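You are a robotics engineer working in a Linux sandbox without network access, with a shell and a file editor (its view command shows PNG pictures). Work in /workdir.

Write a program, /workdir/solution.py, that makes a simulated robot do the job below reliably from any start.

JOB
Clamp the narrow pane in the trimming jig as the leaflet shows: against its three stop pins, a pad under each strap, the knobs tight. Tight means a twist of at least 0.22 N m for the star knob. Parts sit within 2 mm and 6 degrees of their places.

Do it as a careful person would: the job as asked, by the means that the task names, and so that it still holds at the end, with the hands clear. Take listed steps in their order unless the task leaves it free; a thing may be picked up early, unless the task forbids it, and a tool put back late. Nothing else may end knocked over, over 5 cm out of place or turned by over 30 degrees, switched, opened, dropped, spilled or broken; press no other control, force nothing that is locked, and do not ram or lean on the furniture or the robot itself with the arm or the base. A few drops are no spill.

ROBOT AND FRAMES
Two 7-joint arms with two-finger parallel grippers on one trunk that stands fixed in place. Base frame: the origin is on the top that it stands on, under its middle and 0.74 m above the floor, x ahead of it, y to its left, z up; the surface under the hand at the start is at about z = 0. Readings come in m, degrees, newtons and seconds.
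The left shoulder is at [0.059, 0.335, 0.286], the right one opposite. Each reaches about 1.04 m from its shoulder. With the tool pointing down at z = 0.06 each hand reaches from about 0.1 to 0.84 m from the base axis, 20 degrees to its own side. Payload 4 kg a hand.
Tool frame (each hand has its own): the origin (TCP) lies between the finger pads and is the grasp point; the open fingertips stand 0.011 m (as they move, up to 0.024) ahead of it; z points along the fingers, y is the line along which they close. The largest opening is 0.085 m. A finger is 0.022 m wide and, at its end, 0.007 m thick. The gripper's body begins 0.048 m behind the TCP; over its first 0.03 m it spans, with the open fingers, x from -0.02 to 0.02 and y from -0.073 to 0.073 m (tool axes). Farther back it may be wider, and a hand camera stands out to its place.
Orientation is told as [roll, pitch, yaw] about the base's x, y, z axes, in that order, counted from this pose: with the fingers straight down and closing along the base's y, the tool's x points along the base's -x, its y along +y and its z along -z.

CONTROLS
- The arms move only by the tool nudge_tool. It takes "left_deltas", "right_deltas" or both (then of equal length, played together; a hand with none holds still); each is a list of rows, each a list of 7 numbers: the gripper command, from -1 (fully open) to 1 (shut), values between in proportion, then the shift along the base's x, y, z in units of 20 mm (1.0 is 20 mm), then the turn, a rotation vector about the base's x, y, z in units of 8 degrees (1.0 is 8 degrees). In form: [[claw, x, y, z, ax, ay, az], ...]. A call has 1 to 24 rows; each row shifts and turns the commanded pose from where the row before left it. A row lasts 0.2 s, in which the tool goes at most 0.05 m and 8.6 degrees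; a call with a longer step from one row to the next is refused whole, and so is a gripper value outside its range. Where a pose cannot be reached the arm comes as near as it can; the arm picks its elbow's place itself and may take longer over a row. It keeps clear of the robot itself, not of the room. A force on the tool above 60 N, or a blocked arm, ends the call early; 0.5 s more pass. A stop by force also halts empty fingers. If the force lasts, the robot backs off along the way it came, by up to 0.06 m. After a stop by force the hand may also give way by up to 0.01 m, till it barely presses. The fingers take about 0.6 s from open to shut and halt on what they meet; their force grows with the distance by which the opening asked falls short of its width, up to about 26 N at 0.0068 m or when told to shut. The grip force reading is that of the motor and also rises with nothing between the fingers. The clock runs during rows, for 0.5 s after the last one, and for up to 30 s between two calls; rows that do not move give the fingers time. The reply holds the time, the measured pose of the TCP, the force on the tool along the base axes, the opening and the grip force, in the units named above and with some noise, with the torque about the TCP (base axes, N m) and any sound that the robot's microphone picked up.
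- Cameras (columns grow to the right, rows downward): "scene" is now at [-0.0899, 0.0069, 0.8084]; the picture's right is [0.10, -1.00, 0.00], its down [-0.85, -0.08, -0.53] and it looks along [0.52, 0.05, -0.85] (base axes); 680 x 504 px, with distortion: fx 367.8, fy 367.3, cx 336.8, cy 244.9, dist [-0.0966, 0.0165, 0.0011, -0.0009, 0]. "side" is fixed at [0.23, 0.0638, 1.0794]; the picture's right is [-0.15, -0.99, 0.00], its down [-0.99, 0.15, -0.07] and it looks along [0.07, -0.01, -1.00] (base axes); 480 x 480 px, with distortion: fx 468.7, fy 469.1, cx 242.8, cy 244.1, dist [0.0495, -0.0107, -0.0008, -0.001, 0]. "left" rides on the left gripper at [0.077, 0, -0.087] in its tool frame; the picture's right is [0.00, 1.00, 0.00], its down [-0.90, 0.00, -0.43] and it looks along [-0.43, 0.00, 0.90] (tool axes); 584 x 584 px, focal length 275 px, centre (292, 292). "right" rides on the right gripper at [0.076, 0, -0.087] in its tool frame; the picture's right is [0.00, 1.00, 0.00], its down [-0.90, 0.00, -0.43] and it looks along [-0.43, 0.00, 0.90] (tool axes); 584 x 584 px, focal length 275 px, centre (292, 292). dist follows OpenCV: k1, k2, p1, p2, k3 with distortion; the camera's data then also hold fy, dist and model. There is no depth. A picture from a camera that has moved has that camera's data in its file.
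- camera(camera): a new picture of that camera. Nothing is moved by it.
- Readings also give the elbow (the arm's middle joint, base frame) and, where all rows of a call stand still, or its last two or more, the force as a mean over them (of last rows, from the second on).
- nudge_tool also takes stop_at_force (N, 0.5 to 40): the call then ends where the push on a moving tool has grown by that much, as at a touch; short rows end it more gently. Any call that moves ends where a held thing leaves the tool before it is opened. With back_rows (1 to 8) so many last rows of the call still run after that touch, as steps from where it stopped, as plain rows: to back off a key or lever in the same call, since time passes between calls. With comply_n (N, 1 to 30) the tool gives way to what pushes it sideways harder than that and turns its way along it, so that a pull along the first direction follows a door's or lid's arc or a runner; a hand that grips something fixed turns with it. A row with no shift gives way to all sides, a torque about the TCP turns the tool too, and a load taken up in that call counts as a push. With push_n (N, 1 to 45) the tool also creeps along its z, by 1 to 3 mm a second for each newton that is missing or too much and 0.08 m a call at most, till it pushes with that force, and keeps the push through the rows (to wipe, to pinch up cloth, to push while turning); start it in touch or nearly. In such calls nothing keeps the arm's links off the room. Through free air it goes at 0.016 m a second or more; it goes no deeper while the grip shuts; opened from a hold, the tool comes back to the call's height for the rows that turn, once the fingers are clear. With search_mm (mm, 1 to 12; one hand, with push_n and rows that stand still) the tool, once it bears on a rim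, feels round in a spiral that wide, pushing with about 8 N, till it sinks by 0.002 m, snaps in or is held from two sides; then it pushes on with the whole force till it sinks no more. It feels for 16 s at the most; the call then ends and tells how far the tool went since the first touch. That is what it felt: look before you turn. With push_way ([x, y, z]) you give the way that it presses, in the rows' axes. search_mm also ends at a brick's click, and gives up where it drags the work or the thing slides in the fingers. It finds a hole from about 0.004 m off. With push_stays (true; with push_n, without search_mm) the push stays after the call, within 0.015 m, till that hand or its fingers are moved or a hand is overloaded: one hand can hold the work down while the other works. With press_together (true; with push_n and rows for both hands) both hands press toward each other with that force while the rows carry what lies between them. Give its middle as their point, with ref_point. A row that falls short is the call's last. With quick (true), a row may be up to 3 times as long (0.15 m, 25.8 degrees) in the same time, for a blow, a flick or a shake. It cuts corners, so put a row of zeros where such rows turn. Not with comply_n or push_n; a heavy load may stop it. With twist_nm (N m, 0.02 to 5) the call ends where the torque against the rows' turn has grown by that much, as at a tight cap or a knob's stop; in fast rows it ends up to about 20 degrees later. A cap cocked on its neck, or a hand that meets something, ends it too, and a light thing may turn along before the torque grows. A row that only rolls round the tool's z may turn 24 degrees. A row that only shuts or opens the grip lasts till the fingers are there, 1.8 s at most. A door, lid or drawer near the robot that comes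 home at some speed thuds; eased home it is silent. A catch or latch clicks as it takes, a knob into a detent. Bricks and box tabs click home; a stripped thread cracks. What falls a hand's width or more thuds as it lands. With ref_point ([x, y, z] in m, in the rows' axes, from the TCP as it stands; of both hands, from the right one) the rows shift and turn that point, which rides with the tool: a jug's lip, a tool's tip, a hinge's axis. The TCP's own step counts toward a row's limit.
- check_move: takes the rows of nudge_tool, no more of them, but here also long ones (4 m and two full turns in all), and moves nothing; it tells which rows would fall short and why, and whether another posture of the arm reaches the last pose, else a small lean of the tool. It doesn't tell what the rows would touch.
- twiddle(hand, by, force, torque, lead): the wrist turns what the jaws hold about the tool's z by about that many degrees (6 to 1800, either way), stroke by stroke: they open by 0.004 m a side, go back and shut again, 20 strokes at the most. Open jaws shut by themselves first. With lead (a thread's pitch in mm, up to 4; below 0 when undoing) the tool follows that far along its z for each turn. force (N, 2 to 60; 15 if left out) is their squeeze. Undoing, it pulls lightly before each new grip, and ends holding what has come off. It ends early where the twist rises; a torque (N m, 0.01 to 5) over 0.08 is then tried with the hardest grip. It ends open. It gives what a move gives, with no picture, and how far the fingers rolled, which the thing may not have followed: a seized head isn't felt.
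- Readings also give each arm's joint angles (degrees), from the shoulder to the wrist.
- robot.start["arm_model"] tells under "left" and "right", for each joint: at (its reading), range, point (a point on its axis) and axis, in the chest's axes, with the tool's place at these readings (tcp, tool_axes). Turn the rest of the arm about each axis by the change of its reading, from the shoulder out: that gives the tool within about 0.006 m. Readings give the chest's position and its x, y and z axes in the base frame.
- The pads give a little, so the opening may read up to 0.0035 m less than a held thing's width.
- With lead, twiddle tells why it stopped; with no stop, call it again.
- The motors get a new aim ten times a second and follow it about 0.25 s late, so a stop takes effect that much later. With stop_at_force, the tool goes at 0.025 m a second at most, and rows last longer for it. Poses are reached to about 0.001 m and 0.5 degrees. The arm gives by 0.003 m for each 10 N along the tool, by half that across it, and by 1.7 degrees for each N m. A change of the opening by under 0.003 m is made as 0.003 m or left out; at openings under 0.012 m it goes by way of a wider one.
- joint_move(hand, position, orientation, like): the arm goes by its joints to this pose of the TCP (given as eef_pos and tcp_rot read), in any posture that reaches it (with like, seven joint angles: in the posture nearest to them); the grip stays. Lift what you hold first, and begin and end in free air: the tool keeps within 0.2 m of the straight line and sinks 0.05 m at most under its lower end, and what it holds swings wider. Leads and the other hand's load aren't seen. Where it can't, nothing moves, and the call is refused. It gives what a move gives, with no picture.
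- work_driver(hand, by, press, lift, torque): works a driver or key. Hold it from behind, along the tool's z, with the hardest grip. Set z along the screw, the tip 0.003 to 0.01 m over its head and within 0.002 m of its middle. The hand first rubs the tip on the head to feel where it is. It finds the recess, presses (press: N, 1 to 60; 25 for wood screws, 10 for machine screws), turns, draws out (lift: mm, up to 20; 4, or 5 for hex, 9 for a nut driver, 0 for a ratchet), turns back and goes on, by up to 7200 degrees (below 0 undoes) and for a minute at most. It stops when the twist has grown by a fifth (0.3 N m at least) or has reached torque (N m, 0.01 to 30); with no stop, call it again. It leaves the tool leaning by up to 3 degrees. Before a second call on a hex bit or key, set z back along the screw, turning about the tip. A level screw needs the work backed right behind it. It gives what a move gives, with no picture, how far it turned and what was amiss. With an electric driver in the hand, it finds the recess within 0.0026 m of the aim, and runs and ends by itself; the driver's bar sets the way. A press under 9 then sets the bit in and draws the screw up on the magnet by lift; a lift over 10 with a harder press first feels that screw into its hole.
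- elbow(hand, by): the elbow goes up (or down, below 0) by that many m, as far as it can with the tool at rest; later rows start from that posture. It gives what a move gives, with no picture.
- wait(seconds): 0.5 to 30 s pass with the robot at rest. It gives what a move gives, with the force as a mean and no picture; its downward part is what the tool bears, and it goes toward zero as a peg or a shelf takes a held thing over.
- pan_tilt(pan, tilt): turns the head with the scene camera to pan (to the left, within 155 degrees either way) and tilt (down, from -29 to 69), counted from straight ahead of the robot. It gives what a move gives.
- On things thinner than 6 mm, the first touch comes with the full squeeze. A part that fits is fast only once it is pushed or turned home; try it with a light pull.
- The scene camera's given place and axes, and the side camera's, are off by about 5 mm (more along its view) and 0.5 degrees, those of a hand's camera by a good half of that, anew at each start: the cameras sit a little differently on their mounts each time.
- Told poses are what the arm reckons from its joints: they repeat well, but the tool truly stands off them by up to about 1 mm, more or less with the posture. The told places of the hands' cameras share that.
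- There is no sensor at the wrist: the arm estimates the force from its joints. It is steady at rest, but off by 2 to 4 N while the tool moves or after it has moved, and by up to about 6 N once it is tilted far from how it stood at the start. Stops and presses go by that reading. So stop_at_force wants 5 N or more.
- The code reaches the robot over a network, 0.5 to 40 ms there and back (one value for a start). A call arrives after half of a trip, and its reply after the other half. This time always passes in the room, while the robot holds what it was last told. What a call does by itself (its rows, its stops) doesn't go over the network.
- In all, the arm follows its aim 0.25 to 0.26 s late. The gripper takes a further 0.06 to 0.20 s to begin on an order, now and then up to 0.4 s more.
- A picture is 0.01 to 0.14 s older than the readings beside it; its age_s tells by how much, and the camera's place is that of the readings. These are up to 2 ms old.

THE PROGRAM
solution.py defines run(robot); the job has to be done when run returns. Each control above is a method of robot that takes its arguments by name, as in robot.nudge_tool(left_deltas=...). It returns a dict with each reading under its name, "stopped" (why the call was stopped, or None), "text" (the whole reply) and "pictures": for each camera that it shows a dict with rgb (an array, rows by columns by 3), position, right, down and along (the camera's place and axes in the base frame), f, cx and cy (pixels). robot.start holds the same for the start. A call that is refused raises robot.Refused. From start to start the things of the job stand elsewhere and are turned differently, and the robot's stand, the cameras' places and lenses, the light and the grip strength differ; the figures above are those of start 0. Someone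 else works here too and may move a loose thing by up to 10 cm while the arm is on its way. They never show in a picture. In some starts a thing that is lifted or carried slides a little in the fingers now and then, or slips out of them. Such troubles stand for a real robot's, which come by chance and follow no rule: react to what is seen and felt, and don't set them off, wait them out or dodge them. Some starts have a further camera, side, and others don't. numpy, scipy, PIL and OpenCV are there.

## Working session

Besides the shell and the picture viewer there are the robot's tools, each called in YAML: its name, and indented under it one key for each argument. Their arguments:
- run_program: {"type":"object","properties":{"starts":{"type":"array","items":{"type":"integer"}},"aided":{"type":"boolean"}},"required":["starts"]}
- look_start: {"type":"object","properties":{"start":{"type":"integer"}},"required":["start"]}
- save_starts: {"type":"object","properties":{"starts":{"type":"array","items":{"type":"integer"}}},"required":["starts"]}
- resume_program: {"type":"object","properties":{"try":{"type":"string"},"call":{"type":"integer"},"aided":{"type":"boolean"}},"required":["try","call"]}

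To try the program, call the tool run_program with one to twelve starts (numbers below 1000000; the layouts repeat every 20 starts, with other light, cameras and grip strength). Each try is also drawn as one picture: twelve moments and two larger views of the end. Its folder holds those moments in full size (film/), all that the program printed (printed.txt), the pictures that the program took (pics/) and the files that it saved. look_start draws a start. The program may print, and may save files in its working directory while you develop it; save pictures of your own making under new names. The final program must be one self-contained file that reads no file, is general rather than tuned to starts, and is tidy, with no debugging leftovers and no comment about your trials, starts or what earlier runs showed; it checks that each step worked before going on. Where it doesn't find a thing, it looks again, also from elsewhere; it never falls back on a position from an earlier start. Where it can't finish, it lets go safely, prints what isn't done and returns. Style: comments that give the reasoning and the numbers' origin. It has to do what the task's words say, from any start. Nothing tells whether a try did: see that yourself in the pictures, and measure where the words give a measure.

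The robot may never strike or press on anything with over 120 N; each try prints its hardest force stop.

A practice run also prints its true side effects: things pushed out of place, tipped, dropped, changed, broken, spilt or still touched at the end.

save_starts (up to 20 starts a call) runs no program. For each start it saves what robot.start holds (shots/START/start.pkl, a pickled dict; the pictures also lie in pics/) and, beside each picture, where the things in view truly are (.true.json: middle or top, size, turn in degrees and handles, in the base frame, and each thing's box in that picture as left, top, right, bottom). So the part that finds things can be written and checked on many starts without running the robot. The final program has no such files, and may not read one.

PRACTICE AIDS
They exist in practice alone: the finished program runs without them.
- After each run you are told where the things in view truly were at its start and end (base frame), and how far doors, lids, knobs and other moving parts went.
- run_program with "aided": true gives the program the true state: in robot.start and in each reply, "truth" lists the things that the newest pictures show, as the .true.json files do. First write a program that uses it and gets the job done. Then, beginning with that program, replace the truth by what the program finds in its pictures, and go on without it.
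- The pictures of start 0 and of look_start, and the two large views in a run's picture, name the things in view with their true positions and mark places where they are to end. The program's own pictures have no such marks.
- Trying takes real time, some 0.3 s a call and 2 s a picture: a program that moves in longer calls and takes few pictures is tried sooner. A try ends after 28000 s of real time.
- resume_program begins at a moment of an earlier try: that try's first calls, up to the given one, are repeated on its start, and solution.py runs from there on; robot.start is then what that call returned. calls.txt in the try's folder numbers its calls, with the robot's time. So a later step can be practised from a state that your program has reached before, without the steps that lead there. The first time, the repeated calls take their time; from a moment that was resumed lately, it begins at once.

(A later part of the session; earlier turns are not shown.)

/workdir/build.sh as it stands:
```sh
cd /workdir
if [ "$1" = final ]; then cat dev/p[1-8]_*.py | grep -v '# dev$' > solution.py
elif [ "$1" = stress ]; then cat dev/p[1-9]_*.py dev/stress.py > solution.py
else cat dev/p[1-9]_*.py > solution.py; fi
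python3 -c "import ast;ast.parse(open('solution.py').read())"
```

run_program:
  starts: [8003,20013,21019,22007,23016,24009]

```text
start 8003: the program ran to its end; ended at 1071 s after 454 calls; force stops 0; side effects: none; picture: runs/026_start8003/film.png
truly, at the start (base frame, m): stop pin middle [0.333, 0.309, 0.017], turned 121.0 degrees; stop pin middle [0.581, 0.191, 0.017], turned 97.0 degrees; stop pin middle [0.508, 0.125, 0.017], turned -28.0 degrees; narrow framed pane middle [0.267, 0.246, 0.005], turned -88.0 degrees; plywood pad middle [0.203, -0.042, 0.006], turned 37.0 degrees; short clamp strap middle [0.436, -0.19, 0.006], turned 101.0 degrees; plywood pad middle [0.209, -0.186, 0.006], turned -93.0 degrees; short clamp strap middle [0.321, -0.273, 0.006], turned -40.0 degrees; star knob middle [0.18, -0.321, 0.011], turned 1.0 degrees; star knob middle [0.452, -0.336, 0.011], turned -145.0 degrees; pin block middle [0.405, 0.27, 0.01], turned -90.0 degrees; leaflet middle [0.678, -0.123, 0.133], turned -81.0 degrees
truly, at the end (base frame, m): stop pin middle [0.355, 0.085, 0.023], turned 120.0 degrees; stop pin middle [0.319, 0.05, 0.023], turned 69.0 degrees; stop pin middle [0.319, -0.05, 0.023], turned -60.0 degrees; narrow framed pane middle [0.355, 0.001, 0.025], turned -90.0 degrees; plywood pad middle [0.355, -0.045, 0.034], turned 90.0 degrees; short clamp strap middle [0.393, -0.045, 0.046], turned -90.0 degrees; plywood pad middle [0.355, 0.045, 0.034], turned -90.0 degrees; short clamp strap middle [0.393, 0.044, 0.046], turned -90.0 degrees; star knob middle [0.399, -0.045, 0.063], turned -31.0 degrees; star knob middle [0.399, 0.045, 0.063], turned -130.0 degrees
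The pane is clamped.
real 898 cpu 86

start 20013: the program ran to its end; ended at 1010 s after 428 calls; force stops 0; side effects: none; picture: runs/026_start20013/film.png
truly, at the start (base frame, m): stop pin middle [0.284, 0.024, 0.017], turned -118.0 degrees; stop pin middle [0.459, 0.111, 0.017], turned -40.0 degrees; stop pin middle [0.45, -0.045, 0.017], turned 51.0 degrees; narrow framed pane middle [0.165, -0.007, 0.005], turned 148.0 degrees; plywood pad middle [0.186, -0.375, 0.006], turned 66.0 degrees; short clamp strap middle [0.433, -0.324, 0.006], turned -45.0 degrees; plywood pad middle [0.327, -0.491, 0.006], turned -3.0 degrees; short clamp strap middle [0.35, -0.412, 0.006], turned 175.0 degrees; star knob middle [0.171, -0.528, 0.011], turned -121.0 degrees; star knob middle [0.465, -0.55, 0.011], turned -167.0 degrees; tape measure middle [0.675, -0.68, 0.033], turned -115.0 degrees; leaflet middle [0.634, -0.139, 0.133], turned -82.0 degrees; pin block middle [0.355, 0.07, 0.01], turned -90.0 degrees
truly, at the end (base frame, m): stop pin middle [0.268, -0.25, 0.023], turned -118.0 degrees; stop pin middle [0.305, -0.116, 0.023], turned -67.0 degrees; stop pin middle [0.268, -0.15, 0.023], turned 19.0 degrees; narrow framed pane middle [0.304, -0.2, 0.025], turned 90.0 degrees; plywood pad middle [0.305, -0.244, 0.034], turned 90.0 degrees; short clamp strap middle [0.343, -0.155, 0.046], turned -90.0 degrees; plywood pad middle [0.304, -0.156, 0.034], turned 90.0 degrees; short clamp strap middle [0.343, -0.245, 0.046], turned -90.0 degrees; star knob middle [0.349, -0.155, 0.063], turned -95.0 degrees; star knob middle [0.349, -0.245, 0.063], turned -155.0 degrees
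The pane is clamped.
real 862 cpu 91

start 21019: the program ran to its end; ended at 1002 s after 417 calls; force stops 0; side effects: none; picture: runs/026_start21019/film.png
truly, at the start (base frame, m): stop pin middle [0.36, -0.083, 0.017], turned -104.0 degrees; stop pin middle [0.467, 0.045, 0.017], turned -152.0 degrees; stop pin middle [0.469, -0.09, 0.017], turned -128.0 degrees; narrow framed pane middle [0.216, -0.004, 0.005], turned 158.0 degrees; plywood pad middle [0.187, -0.365, 0.006], turned -11.0 degrees; short clamp strap middle [0.381, -0.484, 0.006], turned 104.0 degrees; plywood pad middle [0.264, -0.417, 0.006], turned -133.0 degrees; short clamp strap middle [0.395, -0.64, 0.006], turned -177.0 degrees; star knob middle [0.166, -0.529, 0.011], turned 79.0 degrees; star knob middle [0.314, -0.631, 0.011], turned 38.0 degrees; leaflet middle [0.586, -0.359, 0.133], turned -102.0 degrees; pin block middle [0.405, 0.02, 0.01], turned -90.0 degrees
truly, at the end (base frame, m): stop pin middle [0.355, -0.166, 0.023], turned -105.0 degrees; stop pin middle [0.319, -0.3, 0.023], turned 83.0 degrees; stop pin middle [0.318, -0.2, 0.023], turned -160.0 degrees; narrow framed pane middle [0.354, -0.25, 0.025], turned 90.0 degrees; plywood pad middle [0.355, -0.295, 0.034], turned 90.0 degrees; short clamp strap middle [0.393, -0.205, 0.046], turned -90.0 degrees; plywood pad middle [0.355, -0.205, 0.034], turned -91.0 degrees; short clamp strap middle [0.393, -0.295, 0.046], turned -90.0 degrees; star knob middle [0.399, -0.295, 0.063], turned 91.0 degrees; star knob middle [0.399, -0.205, 0.063], turned 86.0 degrees; brass end plate middle [0.405, 0.9, 0.005], turned -90.0 degrees
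Trouble: the stop pin isn't where it seemed to be.
The pane is clamped.
real 872 cpu 89

start 22007: the program ran to its end; ended at 1246 s after 531 calls; force stops 0; side effects: none; picture: runs/026_start22007/film.png
truly, at the start (base frame, m): stop pin middle [0.344, 0.385, 0.017], turned 165.0 degrees; stop pin middle [0.361, 0.298, 0.017], turned -101.0 degrees; stop pin middle [0.489, 0.114, 0.023], turned -92.0 degrees; narrow framed pane middle [0.174, 0.254, 0.005], turned -69.0 degrees; plywood pad middle [0.144, -0.029, 0.006], turned 171.0 degrees; short clamp strap middle [0.397, -0.205, 0.006], turned -45.0 degrees; plywood pad middle [0.288, -0.234, 0.006], turned -7.0 degrees; short clamp strap middle [0.418, -0.323, 0.006], turned 61.0 degrees; star knob middle [0.186, -0.392, 0.011], turned -139.0 degrees; star knob middle [0.459, -0.44, 0.011], turned 1.0 degrees; pin block middle [0.491, 0.164, 0.01], turned -92.0 degrees; leaflet middle [0.636, 0.017, 0.133], turned -92.0 degrees
truly, at the end (base frame, m): stop pin middle [0.318, 0.05, 0.023], turned 126.0 degrees; stop pin middle [0.318, -0.05, 0.023], turned -131.0 degrees; stop pin middle [0.355, 0.084, 0.023], turned -120.0 degrees; narrow framed pane middle [0.355, 0.0, 0.025], turned -90.0 degrees; plywood pad middle [0.355, -0.045, 0.034], turned -90.0 degrees; short clamp strap middle [0.393, 0.045, 0.046], turned -90.0 degrees; plywood pad middle [0.355, 0.044, 0.034], turned -90.0 degrees; short clamp strap middle [0.392, -0.045, 0.046], turned -90.0 degrees; star knob middle [0.399, 0.045, 0.063], turned 161.0 degrees; star knob middle [0.399, -0.045, 0.063], turned 28.0 degrees
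Trouble: the stop pin slipped out of the left hand.
Trouble: the strap lies the other way up than it seemed.
Trouble: the strap slipped out of the right hand.
The pane is clamped.
real 1053 cpu 140

start 23016: the program ran to its end; ended at 1325 s after 503 calls; force stops 0; side effects: none; picture: runs/026_start23016/film.png
truly, at the start (base frame, m): stop pin middle [0.334, 0.252, 0.017], turned -57.0 degrees; stop pin middle [0.491, 0.27, 0.017], turned -134.0 degrees; stop pin middle [0.502, 0.052, 0.017], turned 141.0 degrees; narrow framed pane middle [0.2, 0.174, 0.005], turned -77.0 degrees; plywood pad middle [0.233, -0.115, 0.006], turned 7.0 degrees; short clamp strap middle [0.387, -0.192, 0.006], turned -95.0 degrees; plywood pad middle [0.069, -0.107, 0.006], turned 38.0 degrees; short clamp strap middle [0.375, -0.142, 0.006], turned -93.0 degrees; star knob middle [0.335, -0.247, 0.011], turned -63.0 degrees; star knob middle [0.401, -0.412, 0.011], turned -113.0 degrees; leaflet middle [0.667, 0.039, 0.133], turned -83.0 degrees; pin block middle [0.405, 0.27, 0.01], turned -90.0 degrees
truly, at the end (base frame, m): stop pin middle [0.318, 0.05, 0.023], turned -57.0 degrees; stop pin middle [0.318, -0.05, 0.023], turned 175.0 degrees; stop pin middle [0.355, 0.084, 0.023], turned 140.0 degrees; narrow framed pane middle [0.354, 0.0, 0.025], turned -90.0 degrees; plywood pad middle [0.355, 0.044, 0.034], turned -90.0 degrees; short clamp strap middle [0.392, 0.045, 0.046], turned -90.0 degrees; plywood pad middle [0.355, -0.046, 0.034], turned -90.0 degrees; short clamp strap middle [0.393, -0.046, 0.046], turned -90.0 degrees; star knob middle [0.399, -0.045, 0.063], turned -98.0 degrees; star knob middle [0.399, 0.045,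 0.063], turned -95.0 degrees
Trouble: the pane isn't where it seemed to be.
Trouble: the pane slipped out of the right hand.
The pane is clamped.
real 1163 cpu 126

start 24009: the program ran to its end; ended at 1096 s after 429 calls; force stops 0; side effects: none; picture: runs/026_start24009/film.png
truly, at the start (base frame, m): stop pin middle [0.506, 0.388, 0.017], turned 116.0 degrees; stop pin middle [0.509, 0.286, 0.017], turned -132.0 degrees; stop pin middle [0.263, 0.167, 0.017], turned -70.0 degrees; narrow framed pane middle [0.214, 0.299, 0.005], turned -57.0 degrees; plywood pad middle [0.308, -0.193, 0.006], turned -4.0 degrees; short clamp strap middle [0.417, -0.179, 0.006], turned 74.0 degrees; plywood pad middle [0.361, -0.331, 0.006], turned -121.0 degrees; short clamp strap middle [0.443, -0.299, 0.006], turned 21.0 degrees; star knob middle [0.196, -0.303, 0.011], turned 128.0 degrees; star knob middle [0.37, -0.257, 0.011], turned -122.0 degrees; pin block middle [0.405, 0.27, 0.01], turned -90.0 degrees; leaflet middle [0.625, -0.042, 0.133], turned -78.0 degrees; tape measure middle [0.725, -0.48, 0.033], turned -115.0 degrees
truly, at the end (base frame, m): stop pin middle [0.318, -0.05, 0.023], turned 57.0 degrees; stop pin middle [0.355, 0.084, 0.023], turned -160.0 degrees; stop pin middle [0.318, 0.05, 0.023], turned -68.0 degrees; narrow framed pane middle [0.354, 0.0, 0.025], turned -90.0 degrees; plywood pad middle [0.355, -0.045, 0.034], turned 90.0 degrees; short clamp strap middle [0.393, 0.045, 0.046], turned -90.0 degrees; plywood pad middle [0.355, 0.045, 0.034], turned 90.0 degrees; short clamp strap middle [0.392, -0.045, 0.046], turned -90.0 degrees; star knob middle [0.399, -0.045, 0.063], turned 118.0 degrees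; star knob middle [0.399, 0.045, 0.063], turned 176.0 degrees
Trouble: the pad isn't where it seemed to be.
The pane is clamped.
real 934 cpu 89
```

```bash
cd /workdir; sh build.sh final; wc solution.py; python3 -m py_compile solution.py && echo ok; grep -n "# dev\|Recorder\|open(\|pickle\|truth" solution.py | head; cp solution.py /tmp/final_027.py; cp -r dev dev_027; sed -n 1,60p solution.py
```

```text
  2235  15185 116680 solution.py
ok
"""Clamp the narrow pane in the trimming jig, in the leaflet's order: three stop pins,
the pane against them, two pads, two straps, two star knobs.

The head's camera finds the jig and the parts roughly.  A hand's camera, calibrated on
the jig, then fits each part's edges before it is gripped, while it is carried and once
it is in place.  What the pictures show is kept as a model of the bench, and the next
step is always chosen from that, so a part that was moved, has slid or has fallen is
simply looked for and fetched again.
"""
import collections
import functools
import itertools
import re

import cv2
import numpy as np
from scipy.spatial import ConvexHull
from scipy.spatial.transform import Rotation

# ----------------------------------------------------------------------------
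# Poses.  Lengths are mm and angles degrees everywhere; a pose is a 4x4 matrix.
# ----------------------------------------------------------------------------
EX, EY, EZ = np.eye(3)


def unit(v):
    v = np.asarray(v, float)
    return v / np.maximum(np.linalg.norm(v, axis=-1, keepdims=True), 1e-12)


def wrap(angle, period=360.0):
    return (angle + period / 2) % period - period / 2


def pose(place=(0, 0, 0), turn=(0, 0, 0)):
    """The pose at a place, turned by a rotation vector."""
    T = np.eye(4)
    T[:3, :3] = cv2.Rodrigues(np.radians(np.array(turn, float)))[0]
    T[:3, 3] = place
    return T


def flat(x, y, z=0.0, yaw=0.0):
    return pose((x, y, z), (0, 0, yaw))


def raised(T, dz):
    return flat(0, 0, dz) @ T


def inv(T):
    out = np.eye(4)
    out[:3, :3] = T[:3, :3].T
    out[:3, 3] = -T[:3, :3].T @ T[:3, 3]
    return out


def apply(T, points):
    return np.asarray(points, float) @ T[:3, :3].T + T[:3, 3]
```

run_program:
  starts: [30000,31001,32004,33005,34007,35008,36012,37014,38016,39017,40018,41003]

```text
start 30000: the program ran to its end; ended at 1098 s after 410 calls; force stops 0; side effects: none; picture: runs/027_start30000/film.png
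truly, at the start (base frame, m): stop pin middle [0.623, 0.27, 0.017], turned -155.0 degrees; stop pin middle [0.467, 0.415, 0.017], turned 75.0 degrees; stop pin middle [0.341, 0.265, 0.017], turned 166.0 degrees; narrow framed pane middle [0.208, 0.266, 0.005], turned -80.0 degrees; plywood pad middle [0.214, 0.067, 0.006], turned 170.0 degrees; short clamp strap middle [0.424, -0.09, 0.006], turned -36.0 degrees; plywood pad middle [0.265, -0.182, 0.006], turned 146.0 degrees; short clamp strap middle [0.305, -0.061, 0.006], turned -93.0 degrees; star knob middle [0.25, -0.293, 0.011], turned 73.0 degrees; star knob middle [0.345, -0.218, 0.011], turned -38.0 degrees; leaflet middle [0.602, -0.023, 0.133], turned -91.0 degrees; pin block middle [0.405, 0.37, 0.01], turned -90.0 degrees
truly, at the end (base frame, m): stop pin middle [0.318, 0.05, 0.023], turned 146.0 degrees; stop pin middle [0.355, 0.185, 0.023], turned 14.0 degrees; stop pin middle [0.318, 0.15, 0.023], turned 164.0 degrees; narrow framed pane middle [0.354, 0.101, 0.025], turned -90.0 degrees; plywood pad middle [0.355, 0.144, 0.034], turned 90.0 degrees; short clamp strap middle [0.393, 0.055, 0.046], turned -90.0 degrees; plywood pad middle [0.354, 0.054, 0.034], turned 90.0 degrees; short clamp strap middle [0.392, 0.145, 0.046], turned -90.0 degrees; star knob middle [0.399, 0.145, 0.063], turned 82.0 degrees; star knob middle [0.399, 0.055, 0.063], turned -32.0 degrees
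The pane is clamped.

start 31001: the program ran to its end; ended at 1142 s after 419 calls; force stops 0; side effects: none; picture: runs/027_start31001/film.png
truly, at the start (base frame, m): stop pin middle [0.286, 0.277, 0.017], turned -149.0 degrees; stop pin middle [0.423, 0.266, 0.017], turned -134.0 degrees; stop pin middle [0.466, 0.204, 0.017], turned -169.0 degrees; narrow framed pane middle [0.099, 0.165, 0.005], turned 33.0 degrees; plywood pad middle [0.141, 0.051, 0.006], turned 128.0 degrees; short clamp strap middle [0.388, -0.186, 0.006], turned -61.0 degrees; plywood pad middle [0.132, -0.185, 0.006], turned 59.0 degrees; short clamp strap middle [0.269, -0.159, 0.006], turned 54.0 degrees; star knob middle [0.17, -0.313, 0.011], turned -134.0 degrees; star knob middle [0.306, -0.369, 0.011], turned -79.0 degrees; leaflet middle [0.568, -0.04, 0.133], turned -95.0 degrees; pin block middle [0.355, 0.32, 0.01], turned -90.0 degrees
truly, at the end (base frame, m): stop pin middle [0.305, 0.134, 0.023], turned -150.0 degrees; stop pin middle [0.268, 0.1, 0.023], turned -103.0 degrees; stop pin middle [0.268, 0.0, 0.023], turned -141.0 degrees; narrow framed pane middle [0.304, 0.05, 0.025], turned 90.0 degrees; plywood pad middle [0.305, 0.094, 0.034], turned 90.0 degrees; short clamp strap middle [0.343, 0.095, 0.046], turned -90.0 degrees; plywood pad middle [0.305, 0.005, 0.034], turned 90.0 degrees; short clamp strap middle [0.343, 0.005, 0.046], turned -90.0 degrees; star knob middle [0.349, 0.005, 0.063], turned 178.0 degrees; star knob middle [0.349, 0.095, 0.063], turned 138.0 degrees
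The pane is clamped.

start 32004: the program ran to its end; ended at 1086 s after 409 calls; force stops 0; side effects: none; picture: runs/027_start32004/film.png
truly, at the start (base frame, m): stop pin middle [0.489, 0.353, 0.017], turned 87.0 degrees; stop pin middle [0.48, 0.219, 0.017], turned 86.0 degrees; stop pin middle [0.42, 0.162, 0.009], turned -175.0 degrees; narrow framed pane middle [0.276, 0.31, 0.005], turned -84.0 degrees; plywood pad middle [0.217, -0.059, 0.006], turned -28.0 degrees; short clamp strap middle [0.339, -0.195, 0.006], turned -67.0 degrees; plywood pad middle [0.31, -0.285, 0.006], turned 109.0 degrees; short clamp strap middle [0.473, -0.201, 0.006], turned -83.0 degrees; star knob middle [0.216, -0.216, 0.011], turned 149.0 degrees; star knob middle [0.381, -0.281, 0.011], turned 31.0 degrees; pin block middle [0.405, 0.27, 0.01], turned -90.0 degrees; leaflet middle [0.678, 0.079, 0.133], turned -85.0 degrees; tape measure middle [0.725, -0.48, 0.033], turned -115.0 degrees
truly, at the end (base frame, m): stop pin middle [0.318, 0.05, 0.023], turned 27.0 degrees; stop pin middle [0.318, -0.05, 0.023], turned 55.0 degrees; stop pin middle [0.355, 0.084, 0.023], turned -18.0 degrees; narrow framed pane middle [0.354, 0.0, 0.025], turned -90.0 degrees; plywood pad middle [0.354, 0.044, 0.034], turned 90.0 degrees; short clamp strap middle [0.392, -0.046, 0.046], turned -90.0 degrees; plywood pad middle [0.355, -0.045, 0.034], turned 90.0 degrees; short clamp strap middle [0.392, 0.045, 0.046], turned -90.0 degrees; star knob middle [0.399, -0.045, 0.063], turned 138.0 degrees; star knob middle [0.399, 0.045, 0.063], turned -1.0 degrees
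Trouble: the pad isn't where it seemed to be.
The pane is clamped.

start 33005: the program ran to its end; ended at 1286 s after 459 calls; force stops 0; side effects: none; picture: runs/027_start33005/film.png
truly, at the start (base frame, m): stop pin middle [0.492, 0.18, 0.017], turned -166.0 degrees; stop pin middle [0.493, 0.125, 0.017], turned -27.0 degrees; stop pin middle [0.479, -0.041, 0.017], turned -53.0 degrees; narrow framed pane middle [0.26, 0.076, 0.005], turned 70.0 degrees; plywood pad middle [0.218, -0.347, 0.006], turned 155.0 degrees; short clamp strap middle [0.509, -0.349, 0.006], turned 80.0 degrees; plywood pad middle [0.364, -0.476, 0.006], turned -162.0 degrees; short clamp strap middle [0.443, -0.42, 0.006], turned -80.0 degrees; star knob middle [0.199, -0.577, 0.011], turned -34.0 degrees; star knob middle [0.42, -0.552, 0.011], turned 4.0 degrees; leaflet middle [0.659, -0.066, 0.133], turned -79.0 degrees; pin block middle [0.405, 0.12, 0.01], turned -90.0 degrees
truly, at the end (base frame, m): stop pin middle [0.355, -0.066, 0.023], turned 162.0 degrees; stop pin middle [0.318, -0.1, 0.023], turned -59.0 degrees; stop pin middle [0.318, -0.2, 0.023], turned -81.0 degrees; narrow framed pane middle [0.354, -0.15, 0.025], turned 90.0 degrees; plywood pad middle [0.356, -0.195, 0.034], turned -90.0 degrees; short clamp strap middle [0.391, -0.105, 0.046], turned -90.0 degrees; plywood pad middle [0.355, -0.105, 0.034], turned -90.0 degrees; short clamp strap middle [0.393, -0.195, 0.046], turned -90.0 degrees; star knob middle [0.399, -0.195, 0.063], turned -11.0 degrees; star knob middle [0.399, -0.105, 0.063], turned 21.0 degrees
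The pane is clamped.

start 34007: the program ran to its end; ended at 1314 s after 476 calls; force stops 0; side effects: none; picture: runs/027_start34007/film.png
truly, at the start (base frame, m): stop pin middle [0.344, 0.385, 0.017], turned 165.0 degrees; stop pin middle [0.361, 0.298, 0.017], turned -101.0 degrees; stop pin middle [0.489, 0.114, 0.023], turned -92.0 degrees; narrow framed pane middle [0.174, 0.254, 0.005], turned -69.0 degrees; plywood pad middle [0.144, -0.029, 0.006], turned 171.0 degrees; short clamp strap middle [0.397, -0.205, 0.006], turned -45.0 degrees; plywood pad middle [0.288, -0.234, 0.006], turned -7.0 degrees; short clamp strap middle [0.418, -0.323, 0.006], turned 61.0 degrees; star knob middle [0.186, -0.392, 0.011], turned -139.0 degrees; star knob middle [0.459, -0.44, 0.011], turned 1.0 degrees; pin block middle [0.491, 0.164, 0.01], turned -92.0 degrees; leaflet middle [0.636, 0.017, 0.133], turned -92.0 degrees; tape measure middle [0.725, -0.48, 0.033], turned -115.0 degrees
truly, at the end (base frame, m): stop pin middle [0.318, 0.05, 0.023], turned -66.0 degrees; stop pin middle [0.355, 0.084, 0.023], turned -131.0 degrees; stop pin middle [0.318, -0.05, 0.023], turned -93.0 degrees; narrow framed pane middle [0.355, 0.0, 0.025], turned -90.0 degrees; plywood pad middle [0.355, -0.045, 0.034], turned -90.0 degrees; short clamp strap middle [0.393, 0.045, 0.046], turned -90.0 degrees; plywood pad middle [0.355, 0.044, 0.034], turned -90.0 degrees; short clamp strap middle [0.392, -0.046, 0.046], turned -90.0 degrees; star knob middle [0.399, -0.045, 0.063], turned 139.0 degrees; star knob middle [0.399, 0.045, 0.063], turned 24.0 degrees
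Trouble: the stop pin isn't where it seemed to be.
Trouble: the strap lies the other way up than it seemed.
The pane is clamped.

start 35008: the program ran to its end; ended at 1135 s after 458 calls; force stops 0; side effects: none; picture: runs/027_start35008/film.png
truly, at the start (base frame, m): stop pin middle [0.268, 0.037, 0.017], turned -120.0 degrees; stop pin middle [0.259, 0.118, 0.017], turned -124.0 degrees; stop pin middle [0.442, 0.073, 0.017], turned 52.0 degrees; narrow framed pane middle [0.152, 0.072, 0.005], turned -47.0 degrees; plywood pad middle [0.138, -0.29, 0.006], turned -177.0 degrees; short clamp strap middle [0.373, -0.403, 0.006], turned 1.0 degrees; plywood pad middle [0.16, -0.422, 0.006], turned -23.0 degrees; short clamp strap middle [0.47, -0.527, 0.006], turned 179.0 degrees; star knob middle [0.261, -0.633, 0.011], turned 106.0 degrees; star knob middle [0.358, -0.558, 0.011], turned 171.0 degrees; leaflet middle [0.6, -0.222, 0.133], turned -93.0 degrees; pin block middle [0.355, 0.07, 0.01], turned -90.0 degrees; tape measure middle [0.675, -0.68, 0.033], turned -115.0 degrees
truly, at the end (base frame, m): stop pin middle [0.268, -0.25, 0.023], turned -121.0 degrees; stop pin middle [0.305, -0.115, 0.023], turned -147.0 degrees; stop pin middle [0.268, -0.15, 0.023], turned 24.0 degrees; narrow framed pane middle [0.304, -0.199, 0.025], turned -90.0 degrees; plywood pad middle [0.304, -0.156, 0.034], turned -91.0 degrees; short clamp strap middle [0.342, -0.245, 0.046], turned -90.0 degrees; plywood pad middle [0.305, -0.245, 0.034], turned 90.0 degrees; short clamp strap middle [0.342, -0.155, 0.046], turned -90.0 degrees; star knob middle [0.349, -0.245, 0.063], turned 147.0 degrees; star knob middle [0.349, -0.155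, 0.063], turned -154.0 degrees
The pane is clamped.

start 36012: the program ran to its end; ended at 1115 s after 421 calls; force stops 0; side effects: none; picture: runs/027_start36012/film.png
truly, at the start (base frame, m): stop pin middle [0.567, 0.281, 0.017], turned -41.0 degrees; stop pin middle [0.396, 0.278, 0.023], turned -100.0 degrees; stop pin middle [0.492, 0.244, 0.017], turned -160.0 degrees; narrow framed pane middle [0.264, 0.254, 0.005], turned -61.0 degrees; plywood pad middle [0.221, -0.111, 0.006], turned 159.0 degrees; short clamp strap middle [0.37, -0.195, 0.006], turned -6.0 degrees; plywood pad middle [0.21, -0.308, 0.006], turned -165.0 degrees; short clamp strap middle [0.286, -0.221, 0.006], turned -101.0 degrees; star knob middle [0.233, -0.377, 0.011], turned -34.0 degrees; star knob middle [0.408, -0.342, 0.011], turned -82.0 degrees; pin block middle [0.396, 0.278, 0.01], turned -100.0 degrees; leaflet middle [0.64, -0.039, 0.133], turned -107.0 degrees; tape measure middle [0.725, -0.48, 0.033], turned -115.0 degrees
truly, at the end (base frame, m): stop pin middle [0.319, -0.05, 0.023], turned -99.0 degrees; stop pin middle [0.318, 0.05, 0.023], turned -130.0 degrees; stop pin middle [0.355, 0.085, 0.023], turned 169.0 degrees; narrow framed pane middle [0.355, 0.0, 0.025], turned -90.0 degrees; plywood pad middle [0.355, 0.044, 0.034], turned 90.0 degrees; short clamp strap middle [0.392, 0.045, 0.046], turned -90.0 degrees; plywood pad middle [0.355, -0.046, 0.034], turned -90.0 degrees; short clamp strap middle [0.393, -0.045, 0.046], turned -90.0 degrees; star knob middle [0.399, 0.045, 0.063], turned -65.0 degrees; star knob middle [0.399, -0.045, 0.063], turned -95.0 degrees
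The pane is clamped.

start 37014: the program ran to its end; ended at 1101 s after 446 calls; force stops 0; side effects: none; picture: runs/027_start37014/film.png
truly, at the start (base frame, m): stop pin middle [0.515, 0.33, 0.017], turned 160.0 degrees; stop pin middle [0.472, 0.273, 0.017], turned -139.0 degrees; stop pin middle [0.486, 0.114, 0.017], turned 136.0 degrees; narrow framed pane middle [0.274, 0.234, 0.005], turned -142.0 degrees; plywood pad middle [0.235, -0.15, 0.006], turned -38.0 degrees; short clamp strap middle [0.453, -0.189, 0.006], turned 74.0 degrees; plywood pad middle [0.141, -0.142, 0.006], turned 136.0 degrees; short clamp strap middle [0.419, -0.25, 0.006], turned -102.0 degrees; star knob middle [0.208, -0.331, 0.011], turned 19.0 degrees; star knob middle [0.35, -0.331, 0.011], turned -74.0 degrees; leaflet middle [0.645, 0.078, 0.133], turned -85.0 degrees; pin block middle [0.405, 0.27, 0.01], turned -90.0 degrees
truly, at the end (base frame, m): stop pin middle [0.318, 0.05, 0.023], turned 101.0 degrees; stop pin middle [0.355, 0.084, 0.023], turned -176.0 degrees; stop pin middle [0.319, -0.05, 0.023], turned 108.0 degrees; narrow framed pane middle [0.354, 0.0, 0.025], turned -90.0 degrees; plywood pad middle [0.355, -0.046, 0.034], turned 90.0 degrees; short clamp strap middle [0.392, 0.045, 0.046], turned -90.0 degrees; plywood pad middle [0.354, 0.044, 0.034], turned 90.0 degrees; short clamp strap middle [0.393, -0.045, 0.046], turned -90.0 degrees; star knob middle [0.399, -0.045, 0.063], turned -1.0 degrees; star knob middle [0.399, 0.045, 0.063], turned -69.0 degrees
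Trouble: the stop pin slipped out of the left hand.
The pane is clamped.

start 38016: the program ran to its end; ended at 1109 s after 423 calls; force stops 0; side effects: none; picture: runs/027_start38016/film.png
truly, at the start (base frame, m): stop pin middle [0.334, 0.252, 0.017], turned -57.0 degrees; stop pin middle [0.491, 0.27, 0.017], turned -134.0 degrees; stop pin middle [0.502, 0.052, 0.017], turned 141.0 degrees; narrow framed pane middle [0.2, 0.174, 0.005], turned -77.0 degrees; plywood pad middle [0.233, -0.115, 0.006], turned 7.0 degrees; short clamp strap middle [0.387, -0.192, 0.006], turned -95.0 degrees; plywood pad middle [0.069, -0.107, 0.006], turned 38.0 degrees; short clamp strap middle [0.375, -0.142, 0.006], turned -93.0 degrees; star knob middle [0.335, -0.247, 0.011], turned -63.0 degrees; star knob middle [0.401, -0.412, 0.011], turned -113.0 degrees; pin block middle [0.405, 0.27, 0.01], turned -90.0 degrees; leaflet middle [0.667, 0.039, 0.133], turned -83.0 degrees; tape measure middle [0.725, -0.48, 0.033], turned -115.0 degrees
truly, at the end (base frame, m): stop pin middle [0.355, 0.085, 0.023], turned -60.0 degrees; stop pin middle [0.319, 0.05, 0.023], turned -164.0 degrees; stop pin middle [0.319, -0.05, 0.023], turned 113.0 degrees; narrow framed pane middle [0.355, 0.0, 0.025], turned -90.0 degrees; plywood pad middle [0.355, -0.045, 0.034], turned 90.0 degrees; short clamp strap middle [0.392, 0.044, 0.046], turned -90.0 degrees; plywood pad middle [0.355, 0.045, 0.034], turned 89.0 degrees; short clamp strap middle [0.392, -0.045, 0.046], turned -90.0 degrees; star knob middle [0.399, 0.045, 0.063], turned -91.0 degrees; star knob middle [0.399, -0.045, 0.063], turned -91.0 degrees
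The pane is clamped.

start 39017: the program ran to its end; ended at 1327 s after 497 calls; force stops 0; side effects: none; picture: runs/027_start39017/film.png
truly, at the start (base frame, m): stop pin middle [0.512, 0.227, 0.017], turned 61.0 degrees; stop pin middle [0.317, 0.109, 0.017], turned -150.0 degrees; stop pin middle [0.507, 0.044, 0.017], turned -150.0 degrees; narrow framed pane middle [0.159, 0.02, 0.005], turned -75.0 degrees; plywood pad middle [0.187, -0.192, 0.006], turned -96.0 degrees; short clamp strap middle [0.397, -0.288, 0.006], turned -149.0 degrees; plywood pad middle [0.26, -0.357, 0.006], turned 157.0 degrees; short clamp strap middle [0.476, -0.294, 0.006], turned 16.0 degrees; star knob middle [0.189, -0.322, 0.011], turned -101.0 degrees; star knob middle [0.268, -0.457, 0.011], turned 120.0 degrees; leaflet middle [0.657, -0.096, 0.133], turned -85.0 degrees; pin block middle [0.405, 0.17, 0.01], turned -90.0 degrees; tape measure middle [0.725, -0.58, 0.033], turned -115.0 degrees
truly, at the end (base frame, m): stop pin middle [0.319, -0.05, 0.023], turned 28.0 degrees; stop pin middle [0.355, -0.015, 0.023], turned -152.0 degrees; stop pin middle [0.318, -0.15, 0.023], turned -175.0 degrees; narrow framed pane middle [0.355, -0.101, 0.025], turned 90.0 degrees; plywood pad middle [0.355, -0.146, 0.034], turned -90.0 degrees; short clamp strap middle [0.393, -0.145, 0.046], turned -90.0 degrees; plywood pad middle [0.354, -0.055, 0.034], turned 90.0 degrees; short clamp strap middle [0.393, -0.055, 0.046], turned -90.0 degrees; star knob middle [0.399, -0.055, 0.063], turned -122.0 degrees; star knob middle [0.399, -0.145, 0.063], turned -155.0 degrees
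Trouble: the stop pin slipped out of the left hand.
Trouble: the stop pin slipped out of the left hand.
Trouble: the star knob slipped out of the right hand.
The pane is clamped.

start 40018: the program ran to its end; ended at 1579 s after 614 calls; force stops 0; side effects: none; picture: runs/027_start40018/film.png
truly, at the start (base frame, m): stop pin middle [0.581, 0.34, 0.017], turned 45.0 degrees; stop pin middle [0.39, 0.406, 0.023], turned -98.0 degrees; stop pin middle [0.329, 0.311, 0.017], turned -129.0 degrees; narrow framed pane middle [0.232, 0.238, 0.005], turned -118.0 degrees; plywood pad middle [0.178, 0.028, 0.006], turned -54.0 degrees; short clamp strap middle [0.404, -0.12, 0.006], turned -102.0 degrees; plywood pad middle [0.198, -0.127, 0.006], turned -144.0 degrees; short clamp strap middle [0.433, -0.209, 0.006], turned -132.0 degrees; star knob middle [0.105, -0.218, 0.011], turned 179.0 degrees; star knob middle [0.283, -0.321, 0.011], turned -151.0 degrees; leaflet middle [0.598, -0.024, 0.133], turned -92.0 degrees; pin block middle [0.39, 0.406, 0.01], turned -98.0 degrees
truly, at the end (base frame, m): stop pin middle [0.319, 0.05, 0.023], turned -15.0 degrees; stop pin middle [0.319, 0.15, 0.023], turned -155.0 degrees; stop pin middle [0.355, 0.184, 0.023], turned -129.0 degrees; narrow framed pane middle [0.355, 0.1, 0.025], turned -90.0 degrees; plywood pad middle [0.354, 0.145, 0.034], turned -90.0 degrees; short clamp strap middle [0.393, 0.144, 0.046], turned -90.0 degrees; plywood pad middle [0.356, 0.054, 0.034], turned -90.0 degrees; short clamp strap middle [0.393, 0.054, 0.046], turned -90.0 degrees; star knob middle [0.399, 0.145, 0.063], turned 147.0 degrees; star knob middle [0.399, 0.055, 0.063], turned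 -166.0 degrees; pin block middle [0.39, 0.406, 0.01], turned -98.0 degrees
The pane is clamped.

start 41003: the program ran to its end; ended at 1051 s after 409 calls; force stops 0; side effects: none; picture: runs/027_start41003/film.png
truly, at the start (base frame, m): stop pin middle [0.333, 0.309, 0.017], turned 121.0 degrees; stop pin middle [0.581, 0.191, 0.017], turned 97.0 degrees; stop pin middle [0.508, 0.125, 0.017], turned -28.0 degrees; narrow framed pane middle [0.267, 0.246, 0.005], turned -88.0 degrees; plywood pad middle [0.203, -0.042, 0.006], turned 37.0 degrees; short clamp strap middle [0.436, -0.19, 0.006], turned 101.0 degrees; plywood pad middle [0.209, -0.186, 0.006], turned -93.0 degrees; short clamp strap middle [0.321, -0.273, 0.006], turned -40.0 degrees; star knob middle [0.18, -0.321, 0.011], turned 1.0 degrees; star knob middle [0.452, -0.336, 0.011], turned -145.0 degrees; pin block middle [0.405, 0.27, 0.01], turned -90.0 degrees; leaflet middle [0.678, -0.123, 0.133], turned -81.0 degrees
truly, at the end (base frame, m): stop pin middle [0.319, -0.05, 0.023], turned 94.0 degrees; stop pin middle [0.319, 0.05, 0.023], turned 69.0 degrees; stop pin middle [0.355, 0.085, 0.023], turned -60.0 degrees; narrow framed pane middle [0.355, 0.0, 0.025], turned -90.0 degrees; plywood pad middle [0.355, -0.045, 0.034], turned 90.0 degrees; short clamp strap middle [0.392, -0.045, 0.046], turned -90.0 degrees; plywood pad middle [0.355, 0.045, 0.034], turned -90.0 degrees; short clamp strap middle [0.393, 0.045, 0.046], turned -90.0 degrees; star knob middle [0.399, -0.045, 0.063], turned -2.0 degrees; star knob middle [0.399, 0.045, 0.063], turned -123.0 degrees
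The pane is clamped.
```

View /workdir/runs/027_start39017/film.png

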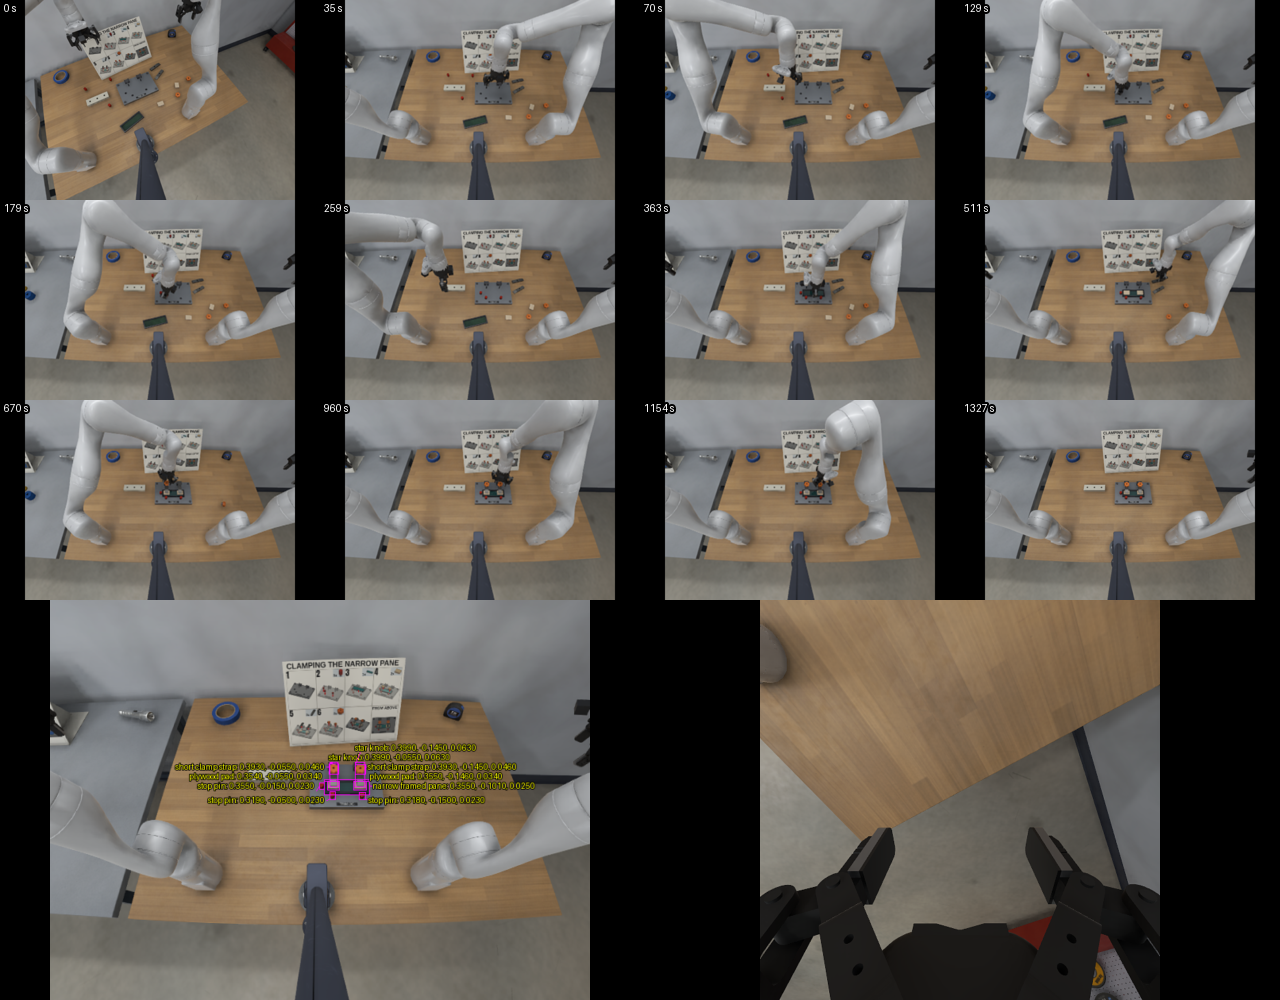

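View /workdir/runs/027_start40018/film.png

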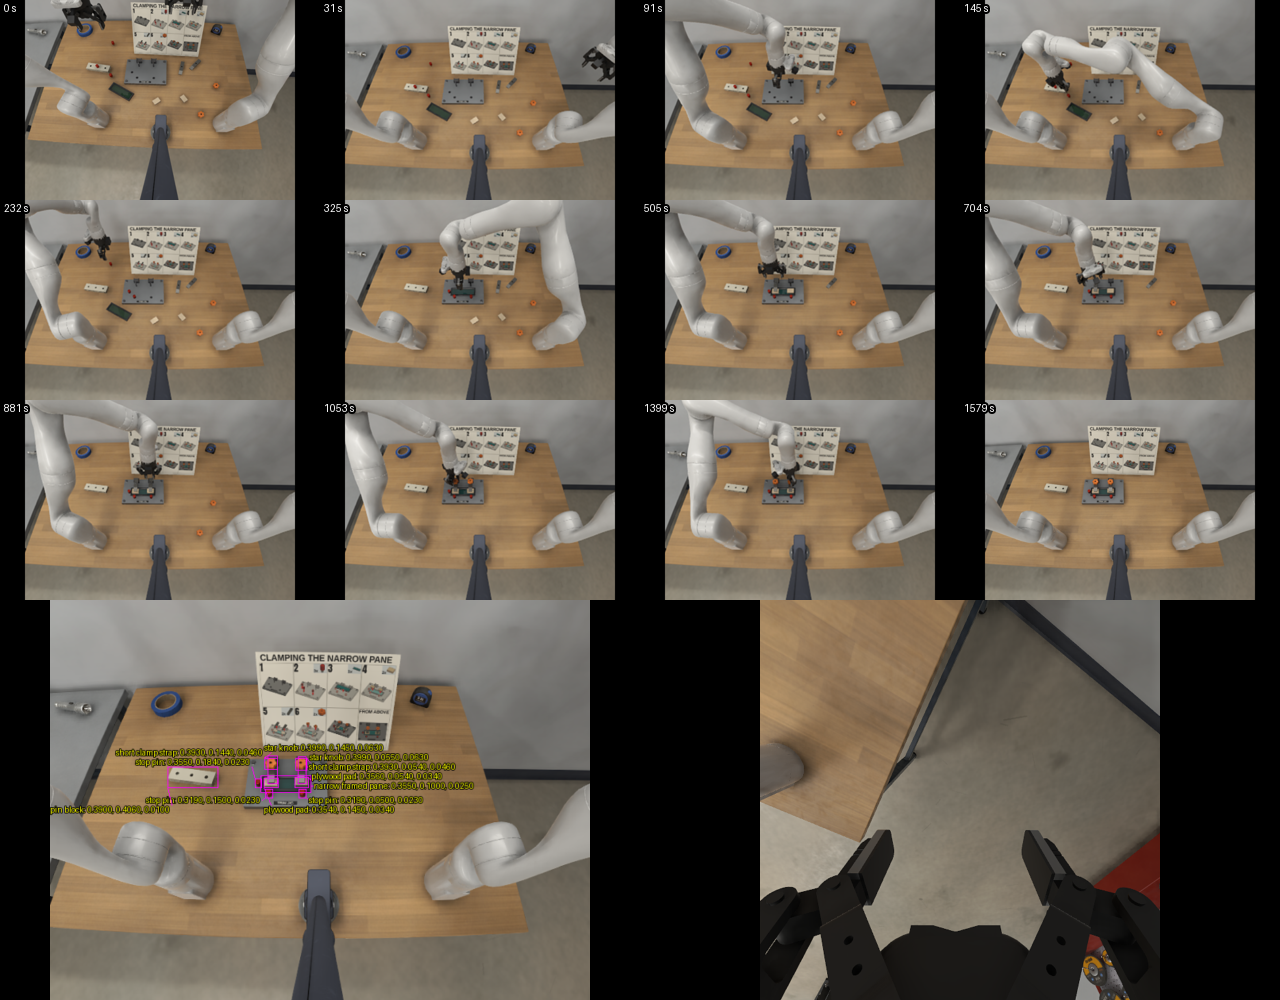

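```bash
cd /workdir; cmp solution.py /tmp/final_027.py && echo same; ls runs/027_start39017 | head; for s in 37014 39017 34007 32004; do echo == $s; cat runs/027_start$s/printed.txt; done; for d in runs/027_start*; do echo $d $(grep -c twiddle $d/calls.txt) $(grep -ci "thud\|crack" $d/calls.txt); done; grep -n twiddle runs/027_start39017/calls.txt | cut -c1-300
```

```text
same
calls.txt
film
film.png
pics
printed.txt
solution.py
== 37014
Trouble: the stop pin slipped out of the left hand.
The pane is clamped.
== 39017
Trouble: the stop pin slipped out of the left hand.
Trouble: the stop pin slipped out of the left hand.
Trouble: the star knob slipped out of the right hand.
The pane is clamped.
== 34007
Trouble: the stop pin isn't where it seemed to be.
Trouble: the strap lies the other way up than it seemed.
The pane is clamped.
== 32004
Trouble: the pad isn't where it seemed to be.
The pane is clamped.
runs/027_start30000 8 0
runs/027_start31001 8 0
runs/027_start32004 8 0
runs/027_start33005 10 0
runs/027_start34007 9 0
runs/027_start35008 8 0
runs/027_start36012 8 0
runs/027_start37014 8 0
runs/027_start38016 8 0
runs/027_start39017 9 0
runs/027_start40018 9 0
runs/027_start41003 8 0
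416:416 803.9 s twiddle
422:422 877.7 s twiddle
436:436 959.6 s twiddle
443:443 1034.1 s twiddle
449:449 1088.1 s twiddle
456:456 1153.9 s twiddle
465:465 1212.9 s twiddle
476:476 1275.3 s twiddle
483:483 1305.5 s twiddle
```

```bash
cd /workdir; cat dev/t_measure.py; ls runs/027_start40018/pics | grep png | tail -12; ls runs/027_start33005/pics | grep png | tail -8
```

```text
import sys,json,glob,cv2,numpy as np
sys.path.insert(0,'/workdir')
from solution import *
np.set_printoptions(suppress=True,linewidth=200)
run_,X,Y,first=sys.argv[1],float(sys.argv[2]),float(sys.argv[3]),int(sys.argv[4])
seats=leaflet_steps()
for f in sorted(glob.glob('runs/%s/pics/*_left.json'%run_)+glob.glob('runs/%s/pics/*_right.json'%run_)):
    if int(f.split('/')[-1][:3])<first: continue
    d=json.load(open(f)); d['rgb']=cv2.imread(f[:-4]+'png')[:,:,::-1]
    v=View(d)
    J=flat(X,Y,PLATE)
    if norm(v.eye[:2]-J[:2,3])>200: continue
    tool=v.frame@inv(pose((77,0,-87))@np.block([[np.array([[0,1,0],[-.903,0,-.43],[-.43,0,.903]]).T,np.zeros((3,1))],[np.zeros((1,3)),np.ones((1,1))]]))
    v.blockers=[s.moved(tool) for s in finger_solids(85)+[PALM]]
    parts=[s for st in seats[:6] for s in st.kind.shape.placed(J@st.pose)]
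    J,_=best_move(v,JIG,J,plane_moves(J,(6,1),(6,1),(1,.5)),parts)
    J,q=fit([v],JIG,J,(4,4,4,.5,.5,.5),others=parts,reaches=(4,3,2,1.2,1))
    out=[]
    for st in seats[3:6]:
        oth=[s for o in seats[:8] if o is not st and (o.kind is not STRAP or int(f.split('/')[-1][:3])>int(sys.argv[5])) for s in o.kind.shape.placed(J@o.pose)]+JIG.placed(J)
        T,qq=fit([v],st.kind.shape,J@st.pose,(2,2,0,0,0,6),J@st.pose,others=oth,reaches=(3,2,1.2,1))
        l=inv(J@st.pose)@T
        out.append('%s %s q%.2f'%(st.name,l[:2,3].round(1),qq) if qq>.55 else st.name+' -')
    print(f.split('/')[-1],v.eye.round(),'jig q%.2f'%q,' | '.join(out))
591_left.png
598_left.png
602_left.png
609_left.png
616_left.png
624_left.png
631_left.png
643_left.png
647_left.png
653_left.png
664_left.png
668_left.png
460_right.png
468_right.png
478_right.png
482_right.png
490_right.png
498_right.png
504_right.png
508_right.png
```

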